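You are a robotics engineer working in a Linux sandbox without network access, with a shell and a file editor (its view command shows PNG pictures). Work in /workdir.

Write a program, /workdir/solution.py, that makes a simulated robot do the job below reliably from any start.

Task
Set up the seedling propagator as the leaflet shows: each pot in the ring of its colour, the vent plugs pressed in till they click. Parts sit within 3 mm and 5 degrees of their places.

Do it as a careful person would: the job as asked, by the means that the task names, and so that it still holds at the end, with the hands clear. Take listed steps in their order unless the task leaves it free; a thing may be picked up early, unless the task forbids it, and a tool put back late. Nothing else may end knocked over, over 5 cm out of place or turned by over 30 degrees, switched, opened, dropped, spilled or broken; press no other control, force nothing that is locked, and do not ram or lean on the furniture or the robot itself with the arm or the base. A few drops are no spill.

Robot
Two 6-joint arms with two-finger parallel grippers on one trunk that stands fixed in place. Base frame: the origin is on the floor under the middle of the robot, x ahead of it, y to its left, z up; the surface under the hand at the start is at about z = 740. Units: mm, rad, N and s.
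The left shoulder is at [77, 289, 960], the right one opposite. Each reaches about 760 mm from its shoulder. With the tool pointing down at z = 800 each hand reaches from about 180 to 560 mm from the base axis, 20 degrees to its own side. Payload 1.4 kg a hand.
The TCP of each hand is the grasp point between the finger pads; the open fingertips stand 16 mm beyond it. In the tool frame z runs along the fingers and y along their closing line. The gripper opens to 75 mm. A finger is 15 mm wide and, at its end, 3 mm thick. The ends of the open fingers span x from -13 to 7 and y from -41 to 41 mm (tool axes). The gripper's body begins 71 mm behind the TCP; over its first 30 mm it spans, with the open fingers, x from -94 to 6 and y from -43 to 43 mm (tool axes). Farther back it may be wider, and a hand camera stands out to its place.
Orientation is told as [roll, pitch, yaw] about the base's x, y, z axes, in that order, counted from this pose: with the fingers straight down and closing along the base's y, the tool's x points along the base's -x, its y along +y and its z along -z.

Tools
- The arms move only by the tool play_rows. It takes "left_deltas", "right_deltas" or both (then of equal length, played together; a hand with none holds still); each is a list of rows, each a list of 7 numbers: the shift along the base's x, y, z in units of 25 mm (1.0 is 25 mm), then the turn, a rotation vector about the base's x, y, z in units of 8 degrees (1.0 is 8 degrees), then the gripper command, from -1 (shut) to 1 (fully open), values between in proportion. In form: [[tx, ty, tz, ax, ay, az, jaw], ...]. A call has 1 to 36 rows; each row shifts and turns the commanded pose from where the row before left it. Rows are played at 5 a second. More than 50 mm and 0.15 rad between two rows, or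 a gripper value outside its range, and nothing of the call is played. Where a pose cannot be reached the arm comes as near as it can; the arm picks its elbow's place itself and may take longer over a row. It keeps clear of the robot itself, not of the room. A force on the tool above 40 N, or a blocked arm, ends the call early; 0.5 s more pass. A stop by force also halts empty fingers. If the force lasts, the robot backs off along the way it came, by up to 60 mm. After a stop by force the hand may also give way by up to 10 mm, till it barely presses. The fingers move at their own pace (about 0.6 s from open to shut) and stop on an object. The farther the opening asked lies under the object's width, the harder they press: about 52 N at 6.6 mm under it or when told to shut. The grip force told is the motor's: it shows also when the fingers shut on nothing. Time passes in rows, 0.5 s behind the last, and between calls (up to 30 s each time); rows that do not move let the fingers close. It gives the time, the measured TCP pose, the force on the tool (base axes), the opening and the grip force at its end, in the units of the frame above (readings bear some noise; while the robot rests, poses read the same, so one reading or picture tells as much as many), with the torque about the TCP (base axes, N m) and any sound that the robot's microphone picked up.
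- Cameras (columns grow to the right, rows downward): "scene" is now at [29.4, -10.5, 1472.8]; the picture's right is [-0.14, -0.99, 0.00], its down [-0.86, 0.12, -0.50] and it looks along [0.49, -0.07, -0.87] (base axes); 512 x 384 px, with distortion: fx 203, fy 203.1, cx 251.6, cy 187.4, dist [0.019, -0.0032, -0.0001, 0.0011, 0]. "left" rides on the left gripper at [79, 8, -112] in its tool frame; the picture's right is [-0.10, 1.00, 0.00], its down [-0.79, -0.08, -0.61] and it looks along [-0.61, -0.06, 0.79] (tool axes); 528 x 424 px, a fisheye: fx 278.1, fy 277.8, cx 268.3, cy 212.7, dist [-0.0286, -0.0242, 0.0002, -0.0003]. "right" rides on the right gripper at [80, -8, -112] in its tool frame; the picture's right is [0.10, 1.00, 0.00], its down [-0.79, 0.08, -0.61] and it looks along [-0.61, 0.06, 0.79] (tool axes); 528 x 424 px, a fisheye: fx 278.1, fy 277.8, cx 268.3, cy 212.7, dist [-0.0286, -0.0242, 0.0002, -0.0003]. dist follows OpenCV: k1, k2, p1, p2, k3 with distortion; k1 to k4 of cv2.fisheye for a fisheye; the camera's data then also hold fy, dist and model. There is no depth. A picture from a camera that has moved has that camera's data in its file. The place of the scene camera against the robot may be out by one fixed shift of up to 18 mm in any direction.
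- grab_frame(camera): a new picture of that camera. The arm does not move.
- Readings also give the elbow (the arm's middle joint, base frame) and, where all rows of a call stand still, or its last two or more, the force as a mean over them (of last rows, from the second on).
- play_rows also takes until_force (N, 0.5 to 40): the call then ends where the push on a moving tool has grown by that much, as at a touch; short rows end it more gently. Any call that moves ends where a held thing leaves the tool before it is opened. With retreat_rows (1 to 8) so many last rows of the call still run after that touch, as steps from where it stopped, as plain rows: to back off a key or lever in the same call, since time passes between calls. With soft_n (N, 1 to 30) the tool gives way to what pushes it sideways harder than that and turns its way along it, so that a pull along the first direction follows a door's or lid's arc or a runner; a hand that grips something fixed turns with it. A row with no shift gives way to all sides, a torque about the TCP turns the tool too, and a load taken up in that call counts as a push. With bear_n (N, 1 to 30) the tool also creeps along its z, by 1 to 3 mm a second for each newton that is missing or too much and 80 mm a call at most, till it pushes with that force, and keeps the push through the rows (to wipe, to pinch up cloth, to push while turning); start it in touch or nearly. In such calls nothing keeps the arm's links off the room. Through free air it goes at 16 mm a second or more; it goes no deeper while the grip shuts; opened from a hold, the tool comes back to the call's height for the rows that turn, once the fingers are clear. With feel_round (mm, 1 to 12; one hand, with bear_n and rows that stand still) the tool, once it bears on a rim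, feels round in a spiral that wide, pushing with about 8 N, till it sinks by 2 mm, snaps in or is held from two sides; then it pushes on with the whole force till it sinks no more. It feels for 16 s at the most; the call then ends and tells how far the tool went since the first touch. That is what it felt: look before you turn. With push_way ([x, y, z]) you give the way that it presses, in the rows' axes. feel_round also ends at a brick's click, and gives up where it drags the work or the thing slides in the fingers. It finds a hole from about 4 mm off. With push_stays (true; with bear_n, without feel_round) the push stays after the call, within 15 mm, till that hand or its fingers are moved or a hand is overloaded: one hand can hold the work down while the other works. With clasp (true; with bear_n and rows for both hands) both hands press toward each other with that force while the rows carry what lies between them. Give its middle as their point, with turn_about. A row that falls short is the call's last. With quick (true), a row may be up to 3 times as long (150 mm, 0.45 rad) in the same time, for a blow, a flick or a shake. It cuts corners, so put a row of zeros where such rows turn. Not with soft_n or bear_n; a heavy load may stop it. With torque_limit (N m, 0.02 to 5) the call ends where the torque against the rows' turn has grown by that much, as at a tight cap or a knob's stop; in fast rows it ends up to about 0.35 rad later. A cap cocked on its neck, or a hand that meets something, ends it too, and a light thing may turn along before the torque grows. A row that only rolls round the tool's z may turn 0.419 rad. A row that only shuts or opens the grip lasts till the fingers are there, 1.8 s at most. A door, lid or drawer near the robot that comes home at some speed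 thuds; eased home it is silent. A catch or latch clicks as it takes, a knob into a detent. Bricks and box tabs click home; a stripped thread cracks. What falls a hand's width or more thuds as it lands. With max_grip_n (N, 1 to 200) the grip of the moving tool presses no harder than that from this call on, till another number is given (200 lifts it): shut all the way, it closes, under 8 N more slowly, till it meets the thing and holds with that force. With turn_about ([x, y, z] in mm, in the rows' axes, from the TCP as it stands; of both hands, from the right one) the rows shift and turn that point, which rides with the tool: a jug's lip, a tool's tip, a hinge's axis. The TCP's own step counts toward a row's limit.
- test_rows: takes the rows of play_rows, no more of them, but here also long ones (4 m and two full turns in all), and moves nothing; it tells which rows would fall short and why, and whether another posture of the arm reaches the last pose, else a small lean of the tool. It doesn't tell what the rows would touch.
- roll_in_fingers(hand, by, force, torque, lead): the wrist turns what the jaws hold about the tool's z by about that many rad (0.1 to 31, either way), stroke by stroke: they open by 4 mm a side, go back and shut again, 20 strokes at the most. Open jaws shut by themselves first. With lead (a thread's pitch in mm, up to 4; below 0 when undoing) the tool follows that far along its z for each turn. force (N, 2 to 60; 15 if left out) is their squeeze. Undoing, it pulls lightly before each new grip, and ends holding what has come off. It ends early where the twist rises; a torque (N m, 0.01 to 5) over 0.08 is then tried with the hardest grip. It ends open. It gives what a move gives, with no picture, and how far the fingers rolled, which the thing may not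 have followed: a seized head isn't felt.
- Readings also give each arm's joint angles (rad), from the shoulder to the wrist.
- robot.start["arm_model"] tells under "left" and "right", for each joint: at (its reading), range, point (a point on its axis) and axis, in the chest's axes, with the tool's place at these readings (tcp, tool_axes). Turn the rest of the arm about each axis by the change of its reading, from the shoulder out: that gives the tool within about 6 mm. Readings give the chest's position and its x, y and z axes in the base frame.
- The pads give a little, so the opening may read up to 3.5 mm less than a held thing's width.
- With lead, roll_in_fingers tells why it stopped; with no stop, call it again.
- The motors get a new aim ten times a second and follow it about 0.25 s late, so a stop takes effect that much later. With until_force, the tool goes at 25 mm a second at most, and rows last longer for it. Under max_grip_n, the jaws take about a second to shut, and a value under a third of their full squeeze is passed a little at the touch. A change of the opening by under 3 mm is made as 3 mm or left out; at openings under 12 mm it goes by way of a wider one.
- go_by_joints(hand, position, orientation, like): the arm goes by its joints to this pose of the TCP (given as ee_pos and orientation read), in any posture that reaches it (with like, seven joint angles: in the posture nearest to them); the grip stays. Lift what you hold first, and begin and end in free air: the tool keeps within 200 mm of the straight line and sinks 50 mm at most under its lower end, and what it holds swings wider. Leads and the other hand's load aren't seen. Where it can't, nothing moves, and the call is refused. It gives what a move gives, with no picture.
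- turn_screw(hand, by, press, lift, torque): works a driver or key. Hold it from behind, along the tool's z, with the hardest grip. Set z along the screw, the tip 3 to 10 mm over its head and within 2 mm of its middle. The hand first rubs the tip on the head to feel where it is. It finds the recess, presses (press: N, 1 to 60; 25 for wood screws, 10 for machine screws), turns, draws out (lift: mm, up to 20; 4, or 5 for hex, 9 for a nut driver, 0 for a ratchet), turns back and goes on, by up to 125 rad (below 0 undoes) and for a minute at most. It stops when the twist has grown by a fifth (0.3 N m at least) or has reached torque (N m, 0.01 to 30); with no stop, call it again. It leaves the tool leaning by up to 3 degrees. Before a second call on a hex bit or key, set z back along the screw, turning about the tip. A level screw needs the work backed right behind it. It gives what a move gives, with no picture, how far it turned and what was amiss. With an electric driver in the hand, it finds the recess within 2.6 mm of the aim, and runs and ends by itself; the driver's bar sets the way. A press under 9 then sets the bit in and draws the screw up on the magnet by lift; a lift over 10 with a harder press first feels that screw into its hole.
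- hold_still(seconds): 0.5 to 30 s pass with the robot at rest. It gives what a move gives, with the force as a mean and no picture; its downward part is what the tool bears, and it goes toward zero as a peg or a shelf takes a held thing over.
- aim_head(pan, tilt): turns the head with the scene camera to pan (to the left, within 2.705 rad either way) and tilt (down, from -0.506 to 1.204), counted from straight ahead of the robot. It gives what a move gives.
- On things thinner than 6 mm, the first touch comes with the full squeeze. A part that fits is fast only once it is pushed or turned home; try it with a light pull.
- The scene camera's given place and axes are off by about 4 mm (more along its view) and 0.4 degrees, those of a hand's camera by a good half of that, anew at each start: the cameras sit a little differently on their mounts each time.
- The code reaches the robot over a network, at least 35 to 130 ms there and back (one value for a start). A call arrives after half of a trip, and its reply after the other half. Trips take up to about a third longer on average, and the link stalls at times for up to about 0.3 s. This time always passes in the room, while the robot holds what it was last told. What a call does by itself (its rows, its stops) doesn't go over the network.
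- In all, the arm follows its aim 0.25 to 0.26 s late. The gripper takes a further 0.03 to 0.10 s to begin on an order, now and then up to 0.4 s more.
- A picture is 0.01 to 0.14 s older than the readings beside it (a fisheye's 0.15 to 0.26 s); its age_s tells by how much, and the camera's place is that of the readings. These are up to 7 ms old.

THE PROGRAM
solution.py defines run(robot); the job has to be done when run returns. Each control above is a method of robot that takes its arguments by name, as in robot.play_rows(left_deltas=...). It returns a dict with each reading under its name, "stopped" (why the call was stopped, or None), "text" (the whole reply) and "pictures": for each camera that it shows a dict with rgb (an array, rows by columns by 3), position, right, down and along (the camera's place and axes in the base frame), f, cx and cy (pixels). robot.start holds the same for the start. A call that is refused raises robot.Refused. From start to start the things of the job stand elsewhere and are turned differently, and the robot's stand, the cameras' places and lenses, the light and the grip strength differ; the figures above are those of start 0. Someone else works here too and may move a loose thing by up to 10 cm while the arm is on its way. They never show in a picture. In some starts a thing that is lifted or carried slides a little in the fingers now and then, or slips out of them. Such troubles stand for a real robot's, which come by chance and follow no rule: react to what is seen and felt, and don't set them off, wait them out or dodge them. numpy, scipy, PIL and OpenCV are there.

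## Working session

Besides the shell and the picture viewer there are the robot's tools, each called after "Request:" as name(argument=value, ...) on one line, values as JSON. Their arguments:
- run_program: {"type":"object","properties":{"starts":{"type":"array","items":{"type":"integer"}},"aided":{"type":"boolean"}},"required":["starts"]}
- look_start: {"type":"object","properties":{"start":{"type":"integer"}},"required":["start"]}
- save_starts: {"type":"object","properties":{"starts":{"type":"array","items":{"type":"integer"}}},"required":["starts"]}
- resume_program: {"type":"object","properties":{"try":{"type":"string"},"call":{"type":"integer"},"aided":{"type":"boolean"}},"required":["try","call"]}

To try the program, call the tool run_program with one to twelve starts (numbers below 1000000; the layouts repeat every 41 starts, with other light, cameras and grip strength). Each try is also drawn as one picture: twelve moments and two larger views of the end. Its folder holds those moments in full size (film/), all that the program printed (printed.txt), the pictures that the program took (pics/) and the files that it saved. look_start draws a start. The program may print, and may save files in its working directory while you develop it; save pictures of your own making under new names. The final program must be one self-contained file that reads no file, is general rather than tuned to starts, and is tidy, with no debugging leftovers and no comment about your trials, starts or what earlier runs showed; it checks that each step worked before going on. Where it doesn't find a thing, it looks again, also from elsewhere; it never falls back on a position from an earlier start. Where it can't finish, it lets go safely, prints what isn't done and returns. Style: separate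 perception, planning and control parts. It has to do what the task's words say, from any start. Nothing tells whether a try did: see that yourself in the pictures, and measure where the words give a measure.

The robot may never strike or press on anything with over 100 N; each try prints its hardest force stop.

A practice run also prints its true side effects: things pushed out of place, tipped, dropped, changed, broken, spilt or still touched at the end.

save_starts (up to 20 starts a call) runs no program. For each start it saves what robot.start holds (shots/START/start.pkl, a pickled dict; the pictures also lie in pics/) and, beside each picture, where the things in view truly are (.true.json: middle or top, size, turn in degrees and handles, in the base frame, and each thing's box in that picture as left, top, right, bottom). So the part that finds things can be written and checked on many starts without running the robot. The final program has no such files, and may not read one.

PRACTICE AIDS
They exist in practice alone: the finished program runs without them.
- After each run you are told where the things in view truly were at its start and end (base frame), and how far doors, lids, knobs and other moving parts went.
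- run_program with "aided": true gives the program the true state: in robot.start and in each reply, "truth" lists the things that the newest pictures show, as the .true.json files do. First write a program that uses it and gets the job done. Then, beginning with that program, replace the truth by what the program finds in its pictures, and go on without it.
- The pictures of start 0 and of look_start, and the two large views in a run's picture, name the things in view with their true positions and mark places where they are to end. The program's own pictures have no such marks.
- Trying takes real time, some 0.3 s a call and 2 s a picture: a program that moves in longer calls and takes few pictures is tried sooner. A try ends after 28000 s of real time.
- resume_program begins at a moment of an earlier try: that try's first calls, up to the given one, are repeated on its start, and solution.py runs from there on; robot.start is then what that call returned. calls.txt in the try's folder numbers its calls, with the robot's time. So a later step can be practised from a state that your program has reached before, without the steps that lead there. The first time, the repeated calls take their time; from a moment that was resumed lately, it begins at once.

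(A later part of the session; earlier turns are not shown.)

```bash
cd /workdir; sed -n 860,1210p solution.py
```

```text
        filled = np.clip(colour[:, 1:len(steps) // 2].max(1), 0, 1)
        track.fill = np.average(filled, weights=1.001 - (track.colours == COLOURS.index("light")))

    def _misses(self, track):
        """How far each edge point lies from its edge (pixels), and how that changes with the belief's frames."""
        points = carry(track.thing.world, track.points)
        moved = carry(inverse(self.camera.world), points + np.vstack([np.zeros(3), 0.01 * np.eye(3)])[:, None])
        across = ((self.view.pixels(moved) - track.found) * track.normals).sum(-1)
        slope = (across[1:] - across[0]).T / 0.01
        of_thing, of_camera = (self.belief.slopes(frame, points, slope) for frame in (track.thing, self.camera))
        return across[0], of_thing - of_camera

    def _improve(self, tracks, scale):
        """One robust Gauss-Newton step. The errors along one outline are alike, so many points count for less each.

        Blur makes a small part look wider or narrower than it is, so its width is not taken to tell its distance.
        """
        self.normal, pull = self.prior.copy(), self.prior @ self.drift
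        for track in tracks:
            miss, slopes = self._misses(track)
            trust = track.weights / (1 + (miss / scale) ** 2) / (max(0.45, 0.4 * scale) ** 2 * (1 + track.count / 60))
            swell = trust @ slopes / (trust.sum() + 1 / (0.6 if track.thing.kind.is_round else 0.1) ** 2)
            self.normal += (slopes - swell).T @ (trust[:, None] * slopes)
            pull += (slopes - swell).T @ (trust * miss)
            track.match = (np.minimum(2 * track.weights, 1) * ramp(np.abs(miss), 1.6, 0.8)).mean()
        step = -np.linalg.solve(self.normal, pull)
        self.drift += step
        for frame in self.belief.frames:
            frame.move_by(step[self.belief.slot(frame)])


def try_pose(shot, thing, deviations, screens):
    """Fits a stand-in for a part from a guessed pose, with the camera held fixed; gives its track."""
    belief = Belief()
    belief.reset(thing, deviations)
    return Fit(shot.view, Frame(pose=shot.camera), belief, [thing], screens).run()[thing]


class Finder:
    """Searches a stretch of the table for parts, in one picture that is laid flat at several heights."""
    CELL, LEVEL, RIM, COARSE = 3.0, 6.0, 45, 4

    def __init__(self, shot, area):
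        self.shot, self.view, self.corner = shot, shot.view, np.r_[area[0], TABLE]
        nodes = (np.arange(0, (b - a) / self.CELL + 2 * self.RIM, self.COARSE) for a, b in zip(*area))
        x, y = ((cells + (self.COARSE - 1) / 2 - self.RIM) * self.CELL for cells in nodes)
        self.nodes = self.corner + np.stack(np.meshgrid(x, y, [0], indexing="ij"), -1)[:, :, 0]

    def _flat(self, level, colour):
        """How much of a colour each cell of a level plane has."""
        pixels = self.view.pixels(carry(inverse(self.shot.camera), self.nodes + self.LEVEL * level * UP))
        pixels = cv2.resize(pixels.astype(np.float32), None, fx=self.COARSE, fy=self.COARSE)
        image = np.clip(self.view.maps[..., colour], 0, 1) * self.view.field
        return cv2.GaussianBlur(self.view.sample(image, pixels), (0, 0), 0.6)

    @staticmethod
    def _probes(kind, rest):
        """Points just inside and just outside the outline of a part that rests so, with their colours and signs."""
        standing = kind.is_round and not rest.lies
        points, _, outward, colours = kind.edges(carry(inverse(rest.pose), [-280 * standing, 0, 400]), 0.012)
        chosen = np.flatnonzero(colours != COLOURS.index("light"))
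        chosen = chosen[::max(1, len(chosen) // 40)]
        inside, outside = (2.5, 6) if kind.is_round else (3, 9)
        probes = np.vstack([points[chosen] - inside * outward[chosen], points[chosen] + outside * outward[chosen]])
        return carry(rest.pose, probes), np.tile(colours[chosen], 2), np.repeat([1, -1], len(chosen)) / len(chosen)

    def guesses(self, kind, rest, count):
        """The poses, with the table's wood around them, at which the probes meet their colours best."""
        probes, colours, signs = self._probes(kind, rest)
        rows, columns = self.COARSE * np.array(self.nodes.shape[:2]) - 2 * self.RIM
        flat = functools.lru_cache(maxsize=None)(self._flat)
        yaws = np.arange(0, 360, (15 if rest.lies else 45) if kind.is_round else 8) * DEG
        scores = np.zeros((len(yaws), rows, columns), np.float32)
        for score, yaw in zip(scores, yaws):
            cells = np.rint(probes @ about_z(yaw).T / [self.CELL, self.CELL, self.LEVEL]).astype(int)
            for (i, j, level), colour, sign in zip(cells + [self.RIM, self.RIM, 0], colours, signs):
                score += np.float32(sign) * flat(level, colour)[i:i + rows, j:j + columns]
        wood = ndimage.uniform_filter(flat(0, COLOURS.index("wood")), int(2 * (kind.hull.radius + 25) / self.CELL))
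        best = scores.max(0) * (wood[self.RIM:-self.RIM, self.RIM:-self.RIM] > 0.12)
        peaks = np.argwhere((best == ndimage.maximum_filter(best, 13)) & (best > 0.2))
        peaks = sorted(peaks, key=lambda peak: -best[tuple(peak)])[:count]
        return [make_pose(self.corner + [self.CELL * i, self.CELL * j, 0], about_z(yaws[scores[:, i, j].argmax()]))
                for i, j in peaks]

    def find(self, kind, rest, screens, count=4):
        """Sightings of a kind of part that rests in a given way: how sure each is, and its pose."""
        eye, sightings = self.shot.camera[:3, 3], []
        for guess in self.guesses(kind, rest, count):
            thing = Thing(kind, pose=guess @ rest.pose)
            track = try_pose(self.shot, thing, thing.spread(7, 10, 2, 6), screens)
            sight = thing.pose[:3, 3] - eye
            place = eye + sight * (TABLE + rest.pose[2, 3] - eye[2]) / sight[2]
            sightings.append((track.quality * track.in_view, rest.below(make_pose(place, thing.pose[:3, :3]))))
        return sightings


class Eye:
    """The frames that lead from one arm's readings to its true tool and camera, each with its own kind of error."""
    PLAY = spread(1.3, 1.2, 0.22, 0.2)
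    SAG = np.array([0.008, 0.01, 0.018, 0.026, 0.028, 0.04])

    def __init__(self, arm, mount, belief):
        self.arm, self.belief, self.last_joints = arm, belief, None
        self.base = Frame()
        self.posture = Posture(arm, self.base)
        self.flange = Frame(self.posture)
        self.tool = Frame(self.flange)
        self.camera = Frame(self.tool, mount)
        self.posture.read(arm.inverse(make_pose([380, 280 * arm.sign, 900], FINGERS_DOWN)))
        for frame, deviations in ((self.base, spread(7, 5)), (self.posture, self.SAG), (self.flange, spread(7, 5)),
                                  (self.tool, self.PLAY), (self.camera, spread(2.5, 2.5, 0.2, 0.2))):
            belief.reset(frame, deviations)
        belief.pin(self.tool, 3)

    def move_to(self, joints):
        """Takes the joints' readings at a new picture; the farther they moved, the less of the old play holds."""
        moved = 0 if self.last_joints is None else np.abs(joints - self.last_joints).sum()
        keep = 0.9 * np.exp(-moved / 0.4)
        self.posture.read(joints)
        self.tool.pose, self.last_joints = nudged(np.eye(4), keep * step_between(np.eye(4), self.tool.pose)), joints
        self.belief.reset(self.tool, self.PLAY, keep)
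        self.belief.loosen(self.posture, np.full(6, 0.0015 * np.sqrt(moved)))

    def bearing(self, frame):
        """The level way from the camera to a frame."""
        return unit((frame.world - self.camera.world)[:3, 3] * [1, 1, 0])

    def joints_for(self, tools):
        """The readings at which the true tool has one or many given poses."""
        poses = inverse(self.base.pose) @ tools @ inverse(self.flange.pose @ self.tool.pose)
        return self.arm.inverse(poses) - self.posture.offsets

    def tool_at(self, joints):
        return self.base.pose @ self.arm.forward(joints + self.posture.offsets) @ self.flange.pose @ self.tool.pose


def squeezed(thing, hold, tool):
    """The pose that a thing takes when the fingers close on it: square to their pads and midway between them."""
    own, across = thing.world, tool[:3, 1]
    line = unit(across - own[:3, 2] * (own[:3, 2] @ across)) if thing.kind.is_round else own[:3, :3] @ hold[:3, 1]
    pivot = make_pose(carry(own @ hold, PAD_MIDDLE))
    step = np.r_[across * (across @ (tool[:3, 3] - pivot[:3, 3])), turn_between(line, across)]
    return nudged(pivot, step) @ inverse(pivot) @ own


def slid(pose, angle, way):
    """The pose, in the tool's frame, of a held part that has turned between the pads and slid some way down."""
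    return make_pose(PAD_MIDDLE, about_y(angle)) @ make_pose(-PAD_MIDDLE) @ pose @ make_pose(-way * UP)


class Shot:
    """A picture with the readings that belong to it."""

    def __init__(self, eye, picture, opening, held):
        self.eye, self.joints, self.opening = eye, eye.posture.joints, opening
        self.tool, self.camera = eye.tool.world, eye.camera.world
        self.view = View(picture, self.camera)
        self.load = [(held.kind, held.pose)] if held else []

    def riders(self, tool):
        """The hand and what it holds, with the tool at a given pose."""
        hand = Thing(hand_kind(round(self.opening)), pose=tool)
        return [hand, *(Thing(kind, pose=tool @ pose) for kind, pose in self.load)]


class Scene:
    """All that is known of the parts and of the hands' true poses.

    A part is lost while its place is unknown, doubted when a picture has missed it, and faint once that proved wrong.
    """
    WHOLE_TABLE = np.array([[170, -740], [850, 580]])

    def __init__(self, parts):
        self.belief, self.parts, self.deck = Belief(), parts, Thing(make_deck())
        self.lost, self.doubted, self.faint, self.fallen, self.refuted = set(parts), set(), set(), set(), []

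    @property
    def things(self):
        """The parts whose places are known."""
        return [part for part in self.parts if self.lost.isdisjoint(part.lineage())]

    def attach(self, thing, parent, deviations, world=None):
        """Ties a thing to the frame that now carries it (None for the table)."""
        world = thing.world if world is None else world
        thing.parent, thing.pose = parent, inverse(parent.world) @ world if parent else world
        self.belief.reset(thing, deviations)
        self.lost.discard(thing)
        self.doubted.discard(thing)

    def give_up(self, thing):
        """Notes that a close look did not find a thing where it was thought to be."""
        self.lost.add(thing)
        self.refuted.append((thing.kind, thing.world[:2, 3]))

    def screens(self, shot, subject, tool=None):
        """What may hide a subject in a shot, or would if the shot were taken with the tool at another pose."""
        standing = [thing for thing in self.things if thing is not subject and shot.eye.tool not in thing.lineage()]
        riders = shot.riders(shot.tool if tool is None else tool)
        return [self.deck, *standing, *(riders[:1] if subject.parent is shot.eye.tool else riders)]

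    def would_see(self, shot, tool, thing):
        """Which part of a thing's edges a shot would show if it were taken with the tool at another pose."""
        track = Track(thing)
        track.choose_edges(shot.view, tool @ shot.eye.camera.pose, self.screens(shot, thing, tool))
        return track.seen

    def calibrate(self, shot):
        """Finds how the camera sits on the hand, from the outline of the open fingers."""
        fingers = Thing(OpenFingers(shot.opening), shot.eye.tool)
        Fit(shot.view, shot.eye.camera, self.belief, [fingers], []).run()

    def observe(self, shot):
        """Updates the poses from a shot and notes the things that it misses; gives the track of each thing."""
        shot.eye.move_to(shot.joints)
        things = self.things
        for thing in things:
            self.belief.loosen(thing, thing.spread(0.2, yaw=0.05) * (0.4 if thing.parent else 1))
        hand = Thing(hand_kind(round(shot.opening)), shot.eye.tool)
        tracks = Fit(shot.view, shot.eye.camera, self.belief, things, [*things, hand, self.deck]).run()
        shot.tool, shot.camera = shot.eye.tool.world, shot.eye.camera.world
        self.doubted |= {thing for thing in things if tracks[thing].absent}
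        self.doubted -= {thing for thing in things if tracks[thing].good and tracks[thing].in_view > 0.5}
        return tracks

    def _try_poses(self, thing, shot, parent, poses, deviations):
        """The tracks of a thing fitted from its present pose and from others, given in a parent's frame."""
        frame, screens = Frame(pose=parent.world) if parent else Frame(), self.screens(shot, thing)
        return [try_pose(shot, Thing(thing.kind, frame, pose), deviations, screens)
                for pose in [inverse(frame.pose) @ thing.world, *poses]]

    def try_seat(self, thing, shot, seat):
        """Tests whether a part has come to rest on its seat after all."""
        pose, deviations = inverse(seat.parent.world) @ nudged(thing.world, seat.miss(thing)), thing.spread(1, 1, 1, 1)
        present, seated = self._try_poses(thing, shot, seat.parent, [pose], deviations)
        better = seated.good and seated.beats(present)
        if better:
            self.attach(thing, seat.parent, deviations, seated.thing.world)
        return better

    def try_slides(self, track, shot):
        """Tests whether a held part that matches badly has slid or turned far between the pads."""
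        thing, is_round = track.thing, track.thing.kind.is_round
        if track.match > 0.75 or track.in_view < 0.5:
            return False
        most = 96 if is_round and track.match < 0.5 else 24
        poses = [slid(thing.pose, angle * DEG, way) for angle in range(-most, most + 1, 12) for way in (0, 4)]
        near, *others = self._try_poses(thing, shot, thing.parent, poses, 3 * SLIDING)
        best = max([near, *(other for other in others if other.beats(near))], key=lambda other: other.evidence)
        better = best.beats(track) and best.match > (0.7 if is_round else 0.55)
        better &= best.count > max(40, 0.7 * track.count)
        if better:
            self.attach(thing, thing.parent, 3 * SLIDING, best.thing.world)
        return better

    def _rests(self, thing):
        """A thing that was seen before may lie on its side now, and one that has fallen may even stand on its head."""
        rests = [rest for rest in thing.kind.rests if thing in self.fallen or not rest.is_upturned]
        return rests if thing in self.belief.frames else rests[:1]

    def reconsider(self, track, shot):
        """Tests from close by whether a small part that has fallen, or that matches badly, rests in another way."""
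        thing = track.thing
        if thing.parent or not thing.kind.is_round or thing not in self.fallen and track.match > 0.7:
            return False
        axis, kind = thing.world[:3, 2], thing.kind
        poses = [make_pose(TABLE * UP, about_z(np.arctan2(axis[1], axis[0]) + yaw * DEG)) @ rest.pose
                 for rest in self._rests(thing) for yaw in range(0, 360, 30 if rest.lies else 360)]
        poses = [shifted(pose, (thing.middle - carry(pose, kind.hull.centre)) * [1, 1, 0]) for pose in poses]
        tracks = self._try_poses(thing, shot, None, poses, spread(3, 0.5, 0, 8))
        best = max(tracks, key=lambda track: track.balance)
        found = best.thing
        better = best.match > max(0.7, tracks[0].match - 0.02) and best.balance > tracks[0].balance + 4
        better &= best.count > 20 and found.world[:3, 2] @ axis < 0.9
        if better:
            self.attach(thing, None, found.spread(3, yaw=3), found.rest.below(found.world))
            self.fallen.add(thing)
        return better

    def is_taken(self, kind, pose):
        """Whether a known thing already stands where this one is thought to be."""
        middle = carry(pose, kind.hull.centre)
        return any(other.kind.hull.distance(carry(inverse(other.world), middle)) < 6 for other in self.things)

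    def support(self, thing, pose, shots):
        """How well all shots together bear out a small part near this pose, and the pose that they agree on."""
        guess, belief, sure, total = Thing(thing.kind, pose=pose), Belief(), 0, 0.4
        belief.reset(guess, guess.spread(6, yaw=4))
        for shot in sorted(shots, key=lambda shot: length(shot.camera[:3, 3] - pose[:3, 3])):
            belief.loosen(guess, spread(1.2, 0.5))
            track = Fit(shot.view, Frame(pose=shot.camera), belief, [guess], self.screens(shot, thing)).run()[guess]
            sure, total = sure + track.quality * track.in_view ** 2, total + track.in_view ** 2
        return sure / total, make_pose([*guess.pose[:2, 3], pose[2, 3]], guess.pose[:3, :3])

    def locate(self, thing, finders, least=0.5):
        """Looks for a lost thing all over the finders' shots, and enters it if it is there."""
        kind = thing.kind
        sightings = [one for rest in self._rests(thing) for one in self._sightings(thing, rest, finders, least)]
        refuted = [place for other, place in self.refuted if other is kind]
        sightings = [(quality - 0.2 * any(length(place - pose[:2, 3]) < 25 for place in refuted), pose)
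                     for quality, pose in sightings]
        quality, pose = max(sightings, key=lambda sighting: sighting[0], default=(0, None))
        if quality > least:
            if kind.name == "tray" and pose[:3, 0] @ thing.world[:3, 0] < 0:
                pose = pose @ kind.turns[1]
            self.attach(thing, None, Thing(kind, pose=pose).spread(6 if kind.is_round else 25, yaw=4), pose)
            if is_lying(pose):
                self.fallen.add(thing)
        return quality > least

    def _sightings(self, thing, rest, finders, least):
        kind, sightings = thing.kind, []
        found = [s for finder in finders for s in finder.find(kind, rest, self.screens(finder.shot, thing))]
        for quality, pose in sorted(found, key=lambda sighting: -sighting[0]):
            is_new = all(length(pose[:2, 3] - other[:2, 3]) > 14 for _, other in sightings)
            if quality > min(least + 0.1, 0.5) and is_new and not self.is_taken(kind, pose):
                sightings.append((quality, pose))
        if kind.is_round:
            return [self.support(thing, pose, [finder.shot for finder in finders]) for _, pose in sightings[:7]]
        return sightings

    def relocate(self, thing, shots):
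        """Looks for a thing around its last place; tells whether it was found."""
        area = np.clip(thing.world[:2, 3] + [[-170], [170]], *self.WHOLE_TABLE)
        self.lost.add(thing)
        found = self.locate(thing, [Finder(shot, area) for shot in shots])
        self.lost.discard(thing)
        if found:
            self.observe(shots[-1])
        return found

    def survey(self, shots, least):
        """Finds the large parts first: they show how the arms sag, which sharpens the search for the small ones."""
        for large in (True, False):
            finders = [Finder(shot, self.WHOLE_TABLE) for shot in shots]
            for thing in (part for part in self.parts if part in self.lost and part.kind.is_round != large):
                if self.locate(thing, finders, least) and large:
                    for shot in sorted(shots, key=lambda shot: length(shot.camera[:3, 3] - thing.pose[:3, 3])):
                        self.observe(shot)
                    finders = [Finder(shot, self.WHOLE_TABLE) for shot in shots]
            for shot in shots:
                self.observe(shot)


# ======================================================================================================================
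# Planning
# ======================================================================================================================

HOVER, GUIDE_ROOM = 45.0, 33.0
# With the tool above this height the fingertips clear the tallest loose part.
SAFE_HEIGHT = TABLE + 126
APPROACH_GAP, RELEASE_GAP = 18, 10
```

```bash
cd /workdir; sed -n 1310,1640p solution.py
```

```text
        return (world[..., 2:] - self.layers[cells[..., 0], cells[..., 1]]).min(-2)

    def crowding(self, poses, points):
        return np.where(self.headroom(poses, points) < 1.0, self.COSTS, 0).sum(-1)

    def free_spots(self, kind, rest, room, also=()):
        """Poses all over the kit's own area, and given ones, at which a part can rest with this much room around it."""
        places = itertools.product(np.arange(self.ground.near + 60 * rest.lies, 680, 18), range(-520, 400, 18), [TABLE])
        yaws = range(0, 360, 30) if rest.lies else [0] if kind.is_round else range(0, 180, 15)
        turns = [about_z(yaw * DEG) for yaw in yaws]
        poses = np.array([make_pose(place, axes) for place in places for axes in turns])
        poses = np.concatenate([poses[::5 if rest.lies else 1] @ rest.pose, np.reshape(also, (-1, 4, 4))])
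        poses = poses[self.headroom(poses, rest.sole(0)[::5])[:, 2] > -1]
        return poses[self.headroom(poses, rest.sole(room - self.MARGINS[2]))[:, 2] > -1]


class Holds:
    """Ways to hold a part: the grips, and for each the tool's pose in the part's frame."""

    def __init__(self, kind, pairs):
        self.kind, self.grips, self.tools = kind, [grip for grip, _ in pairs], np.array([tool for _, tool in pairs])
        self.costs = np.array([grip.cost for grip in self.grips])


@functools.lru_cache(maxsize=None)
def holds_of(kind, rest):
    """All grips of a resting part at all tilts at which the hand is clear of the pieces that it does not pinch."""
    pairs = []
    for grip, tilt in itertools.product(rest.grips, TILTS):
        points = carry(grip.tool(tilt), hand_points(grip.opening(APPROACH_GAP)))
        pinched, above = np.r_[grip.place, grip.top - 0.5], points[points[:, 2] > grip.top + 6]
        gaps = (solid.distance(above if solid.distance(pinched) < 0 else points).min() for solid in kind.bulk)
        if kind.is_round or min(gaps) > 2:
            pairs.append((grip, inverse(rest.pose) @ grip.tool(tilt)))
    return Holds(kind, pairs)


class Reach:
    """Tells what poses of the tool cost one arm."""

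    def __init__(self, eye):
        self.eye, self.shunned = eye, []

    def strain(self, tools, fine):
        """Little where the arm is at ease, the camera looks down at the work and nothing has gone wrong before."""
        eye = self.eye
        joints, raised = eye.joints_for(tools), eye.joints_for(make_pose(HOVER * UP) @ tools)
        margin = np.minimum(eye.arm.margin(joints), eye.arm.margin(raised) + 0.08)
        camera = tools[..., :3, :3] @ eye.camera.pose[:3, 3]
        slant, ahead = np.arccos(unit(camera)[..., 2]) / DEG, tools[..., 0, 3] + camera[..., 0] - DECK_FRONT
        cost = 2.5 * ramp(margin, 0.4, 0.05) ** 2 + 8 * ramp(margin, 0.14, 0.02)
        cost += 0.15 * (joints[..., 4] - np.pi / 2) ** 2 + 0.04 * joints[..., 5] ** 2
        cost += (1.0 if fine else 0.3) * ((slant - 45) / 21) ** 2 * (1 + ramp(slant, 60, 85))
        cost += 3 * ramp(ahead, 25, -10) + 6 * fine * ramp(slant, 22, 12)
        for other in self.shunned:
            apart = (tools - other)[..., :3, :] / [0.5, 0.5, 0.5, 90]
            cost += 2 * np.exp(-(apart ** 2).sum((-2, -1)))
        return np.where((margin > 0.02) & (ahead > -10), cost, np.inf)

    def strains(self, holds, poses, fine, steepest=0.55):
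        """For poses of a part and holds on it: the tool's poses for each of the part's turns, and their strain.

        The fingers' closing line should be level, and may be no steeper than given.
        """
        tools = (poses[..., None, :, :] @ holds.kind.turns)[..., None, :, :, :] @ holds.tools[:, None]
        slopes = np.abs(tools[..., 2, 1])
        able, costs = (slopes < steepest) & (tools[..., 2, 2] < -0.42), np.full(slopes.shape, np.inf)
        costs[able] = self.strain(tools[able], fine) + 5 * slopes[able]
        return tools, costs + holds.costs[:, None]

    def least_strains(self, holds, poses, fine):
        """The strain for each of many poses of a part and each hold, at the best of the part's turns."""
        return np.concatenate([self.strains(holds, some, fine, 0.25)[1].min(-1)
                               for some in np.array_split(poses, len(poses) // 30 + 1)])

    def best_tools(self, holds, pose, relief, gap, fine, leeway=0.0):
        """For each hold on a part at one pose: the cost and the tool's pose at the best of the part's turns."""
        tools, costs = self.strains(holds, pose, fine)
        for grip, tool, cost in zip(holds.grips, tools, costs):
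            able, points = np.isfinite(cost), hand_points(grip.width, grip.opening(gap))
            cost[able] += relief.crowding(make_pose(leeway * UP) @ tool[able], points)
        return costs.min(1), tools[np.arange(len(costs)), costs.argmin(1)]


class Move:
    """A plan to carry a part to a seat: by which arm and grip, and with which tool poses at its start and end."""

    def __init__(self, cost, thing, eye, grip, start, end, seat):
        self.cost, self.thing, self.eye, self.grip, self.seat = cost, thing, eye, grip, seat
        self.start, self.hold, self.end = start, inverse(thing.world) @ start, end
        self.skew = np.arcsin(min(abs(self.hold[2, 1]), 0.8))
        self.opening = grip.opening(APPROACH_GAP + grip.extra_gap(self.skew))


def cheapest(moves):
    return min(moves, key=lambda move: move.cost)


class Planner:
    """Chooses arms, grips, free spots, viewpoints and paths for the scene as it is known now."""

    def __init__(self, scene, eyes, leaflets):
        self.scene, self.eyes, self.ground = scene, eyes, Ground(scene.things, leaflets)
        self.reaches = {eye: Reach(eye) for eye in eyes}

    def relief(self, moved=None, without=()):
        return Relief(self.ground, [thing for thing in self.scene.things if thing not in without], moved)

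    def shun(self, eye, tool):
        self.reaches[eye].shunned.append(tool)

    # Moves

    def _ends(self, thing, pose, relief, gap=APPROACH_GAP, fine=False):
        """The costs and tool poses at one end of a part's move, for each arm and hold."""
        holds = holds_of(thing.kind, thing.rest)
        found = [reach.best_tools(holds, pose, relief, gap, fine) for reach in self.reaches.values()]
        return np.array([costs for costs, _ in found]), np.array([tools for _, tools in found])

    def _start(self, thing, relief):
        """The costs and tool poses for taking a part. One that lies may be met askew; it turns as the fingers close."""
        costs, tools = self._ends(thing, thing.world, relief)
        grip = thing.rest.grips[0]
        pivot = make_pose(carry(thing.world @ inverse(thing.rest.pose), [*grip.place, 0]))
        for skew in (skew for skew in SKEWS if thing.rest.lies and grip.opening(12 + grip.extra_gap(skew)) < WIDEST):
            pose = pivot @ make_pose(axes=about_z(skew)) @ inverse(pivot) @ thing.world
            other_costs, other_tools = self._ends(thing, pose, relief, APPROACH_GAP + grip.extra_gap(skew))
            better = other_costs + SKEW_COST * abs(skew) < costs
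            costs[better], tools[better] = other_costs[better] + SKEW_COST * abs(skew), other_tools[better]
        return costs, tools

    def _strains(self, thing, poses, fine):
        holds = holds_of(thing.kind, thing.rest)
        return np.stack([reach.least_strains(holds, poses, fine) for reach in self.reaches.values()], 1)

    def _move(self, thing, start, end, later, seat):
        """The move with the arm and hold that suit both its ends best; later is the cost of what must follow it."""
        costs = start[0] + end[0] + later
        arm, k = np.unravel_index(np.argmin(costs), costs.shape)
        grip = holds_of(thing.kind, thing.rest).grips[k]
        return Move(costs[arm, k], thing, self.eyes[arm], grip, start[1][arm, k], end[1][arm, k], seat)

    def _relay(self, thing, start, spots, relief, onward):
        """The best move to one of some free spots, given what the way on from there costs with each arm and hold."""
        strains = self._strains(thing, spots, False)
        tolls = RELAY_COST + 0.002 * length(spots[:, :3, 3] - thing.world[:3, 3])
        bounds = (start[0] + strains).min((1, 2)) + (strains + onward).min((1, 2)) + tolls
        best = self._move(thing, start, start, np.inf, Seat(None, thing.world))
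        for tried, k in enumerate(np.argsort(bounds)[:300]):
            if bounds[k] + 0.2 + 0.03 * tried >= best.cost:
                break
            end = self._ends(thing, spots[k], relief)
            later = (end[0] + onward).min() + tolls[k]
            best = cheapest([best, self._move(thing, start, end, later, Seat(None, spots[k]))])
        return best

    def _toward(self, thing, seat, relief):
        """The move straight to a seat, or to a free spot from which the part is taken anew."""
        start = self._start(thing, relief)
        if thing.rest is not thing.kind.rests[0]:
            best = self._righting(thing, start, relief, 30)
            return best if np.isfinite(best.cost) else self._righting(thing, start, relief, 16)
        end = self._ends(thing, seat.world, relief, RELEASE_GAP, True)
        best = self._move(thing, start, end, 0, seat)
        for room, worth_it in ((30, start[0].min() + end[0].min() + RELAY_COST), (16, 1000)):
            if best.cost > worth_it:
                spots = relief.free_spots(thing.kind, thing.rest, room)
                best = cheapest([best, self._relay(thing, start, spots, relief, end[0])])
        return best

    def _righting(self, thing, start, relief, room):
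        """The move that turns a fallen part a quarter turn toward upright, or first lays it where that is easier."""
        kind, rest = thing.kind, thing.rest
        spots = relief.free_spots(kind, kind.rests[1 if rest.is_upturned else 0], room)
        best = self._relay(thing, start, spots, relief, 0)
        if best.cost > start[0].min() + 2 * RELAY_COST and len(spots):
            easiest = spots[np.unique(self._strains(thing, spots, False).argmin(0))]
            onward = np.min([self._ends(thing, spot, relief)[0] for spot in easiest], 0) + RELAY_COST
            best = cheapest([best, self._relay(thing, start, relief.free_spots(kind, rest, room), relief, onward)])
        return best

    def _with_clearing(self, thing, plan):
        """The move that a plan gives or, if it is much better without some small parts, a move of one of those."""
        best = plan(self.relief(thing))
        loose = [one for one in self.scene.things if one.kind.is_round and not one.parent and one is not thing]
        if best.cost < 3 * CLEARING_COST or not loose:
            return best
        bare = plan(self.relief(thing, loose))
        points = hand_points(bare.opening)
        footprint = carry(bare.seat.world, thing.rest.sole(8))
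        needed = np.vstack([carry(bare.start, points), carry(bare.end, points), footprint])

        def room(kind, poses):
            low = needed[needed[:, 2] < TABLE + kind.height + 3, :2]
            return length(poses[..., None, :2, 3] - low).min(-1, initial=np.inf) - kind.vertices[:, 0].max()

        blockers = [other for other in loose if room(other.kind, other.world) < 20]
        cost = bare.cost + CLEARING_COST * len(blockers)
        moves = []
        for other in blockers if cost < best.cost else []:
            relief = self.relief(other)
            spots = relief.free_spots(other.kind, other.rest, 20)
            spots = spots[room(other.kind, spots) > 32]
            moves.append(self._relay(other, self._start(other, relief), spots, relief, 0))
        return cheapest(moves) if any(np.isfinite(move.cost) for move in moves) else best

    def move(self, thing, seat):
        """The next move on a part's way to its seat."""
        return self._with_clearing(thing, lambda relief: self._toward(thing, seat, relief))

    def first_of(self, seats):
        """The next move for several parts whose order is free: that of the part which would lose most by waiting."""
        moves = [self.move(thing, seat) for thing, seat in seats.items()]
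        others = [thing for thing in self.scene.things if thing not in seats]

        def loss(thing, move):
            placed = [Thing(other.kind, pose=seat.world) for other, seat in seats.items() if other is not thing]
            last = self._toward(thing, seats[thing], Relief(self.ground, others + placed, thing))
            return min(last.cost, 50) - move.cost - (CLEARING_COST if move.thing is not thing else 0)

        return moves[np.argmax([loss(*pair) for pair in zip(seats, moves)])] if len(moves) > 1 else moves[0]

    def pair_off(self, things, seats):
        """The order of two like seats in which they suit two like parts best."""
        return min((seats, seats[::-1]),
                   key=lambda order: sum(min(self.move(*pair).cost, 50) for pair in zip(things, order)))

    def tray_move(self, tray, places):
        """A move of the empty tray to a spot that the arms reach much better, or None if it is well where it is."""
        relief = self.relief(tray)
        spots = np.concatenate([[tray.world], relief.free_spots(tray.kind, tray.rest, 26)])
        totals = 0.01 * length(spots[:, :3, 3] - spots[0, :3, 3])
        for thing, place in places.items():
            taking = np.minimum(self._start(thing, self.relief(thing))[0], 30)
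            seating = np.minimum(self._strains(thing, spots @ place, True), 30)
            totals += np.minimum((taking + seating).min((1, 2)), taking.min() + seating.min((1, 2)) + RELAY_COST + 0.5)
        start = self._start(tray, relief)
        best = cheapest(self._move(tray, start, self._ends(tray, spots[k], relief), totals[k] + TRAY_COST,
                                   Seat(None, spots[k])) for k in np.argsort(totals)[:40])
        return best if best.cost < totals[0] else None

    @staticmethod
    def _hold_now(move):
        return Holds(move.thing.kind, [(move.grip, inverse(move.thing.world) @ move.eye.tool.world)])

    def seating(self, move, seat):
        """The cost and the tool's pose for putting a part on a seat as it is held now."""
        costs, tools = self.reaches[move.eye].best_tools(self._hold_now(move), seat.world, self.relief(move.thing),
                                                         RELEASE_GAP, True, leeway=3 if seat.parent else 9)
        return costs[0], tools[0]

    def aside(self, move):
        """A free spot nearby at which a part can be set down as it is held now, or None."""
        kind, relief = move.thing.kind, self.relief(move.thing)
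        for rest, room in itertools.product(kind.rests, (30, 16, 10)):
            spots = relief.free_spots(kind, rest, room, rest.below(move.start @ inverse(move.hold)))
            costs = 0.01 * length(spots[:, :3, 3] - move.thing.world[:3, 3])
            costs += self.reaches[move.eye].least_strains(self._hold_now(move), spots, False)[:, 0]
            for seat in (Seat(None, spots[k]) for k in np.argsort(costs)[:60]):
                if np.isfinite(self.seating(move, seat)[0]):
                    return seat
        return None

    # Viewpoints

    @staticmethod
    def _riding_points(opening, held):
        load = [held.kind.rests[0].sole(0), held.kind.hull.vertices] if held else []
        return np.vstack([hand_points(round(opening)), *(carry(held.pose, points) for points in load)])

    def _view_costs(self, shot, thing, tools, held=None):
        costs = self.reaches[shot.eye].strain(tools, False)
        costs += self.relief(held).crowding(make_pose(-15 * UP) @ tools, self._riding_points(shot.opening, held))
        costs += 3 * ramp(unit(carry(tools, shot.eye.camera.pose[:3, 3]) - thing.middle)[:, 2], np.cos(35 * DEG), 1)
        for k in np.flatnonzero(np.isfinite(costs)):
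            costs[k] += 6 * (1 - self.scene.would_see(shot, tools[k], thing))
        return costs

    def outlooks(self, thing, shots, count=3):
        """Arms and poses from which an empty hand sees a thing well, each from another side; shots give the cameras."""
        place, tools = thing.middle, []
        above = max(SAFE_HEIGHT + 15 - place[2], thing.kind.height / 2 + 70)
        for yaw, tilt, back in itertools.product(range(-90, 91, 30), (-15, 5, 25, 45), (0, 40)):
            axes = about_z(yaw * DEG) @ about_y(-tilt * DEG) @ FINGERS_DOWN
            way = axes[:, 2] / axes[2, 2] * above + back * unit(axes[:, 0] * [1, 1, 0])
            tools.append(make_pose(place + way, axes))
        tools, found = np.array(tools), []
        costs = np.array([self._view_costs(shot, thing, tools) for shot in shots])
        cameras = carry(tools, shots[0].eye.camera.pose[:3, 3])
        while len(found) < count and np.isfinite(costs.min()):
            arm, k = np.unravel_index(np.argmin(costs), costs.shape)
            found.append((shots[arm].eye, tools[k]))
            costs += 6 * ramp(length(cameras - cameras[k]), 200, 40)
        return found

    def beside(self, shot, held, tool, thing):
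        """A pose near a given one from which the camera sees a thing past the large part that the hand holds."""
        tools = np.array([shifted(tool, way) for reach in (90, 150) for way in circle(reach, 0, count=8)] + [tool])
        costs = self._view_costs(shot, thing, tools, held) + 0.006 * length(tools[:, :3, 3] - tool[:3, 3])
        return tools[np.argmin(costs)] if np.isfinite(costs.min()) else tool

    # Paths

    def path(self, eye, start, goal, opening, held=None):
        """Legs of joint waypoints from start to goal: up, across as low as is safe, and down."""
        relief, points = self.relief(held), self._riding_points(opening, held)
        lowest, tries = min(eye.tool_at(start)[2, 3], eye.tool_at(goal)[2, 3], 1050), []

        def climb(joints, height):
            tool = eye.tool_at(joints)
            tools = np.array([shifted(tool, z * UP) for z in np.linspace(0, max(height - tool[2, 3], 0), 8)])
            return eye.arm.within(eye.joints_for(tools), min(EASY_ELBOW, joints[2]))

        for height in np.arange(lowest, 1060, 12):
            up, down = climb(start, height), climb(goal, height)
            across = np.linspace(up[-1], down[-1], 40)
            room = relief.headroom(np.array([eye.tool_at(joints) for joints in across]), points)[:, -1].min()
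            tries.append((min(room, 22), -height, [up, across, down[::-1]]))
            if room > 22:
                break
        return max(tries, key=lambda entry: entry[:2])[2]


# ======================================================================================================================
# Control
# ======================================================================================================================

# Poses of the left hand (mirrored for the right) high above the table: x, y, z, tilt and yaw in degrees.
PARK = (230, 430, 1000, 0, 0)
SURVEYS = [[(430, 400, 970, 10, 0), (500, 250, 970, 15, 0), (400, 160, 970, 10, -10), (230, 120, 980, 0, -10), PARK],
           [(320, 540, 950, 0, 40), (500, 470, 950, 30, 0), (540, 330, 950, 30, -25), (500, 90, 950, 25, -10),
```

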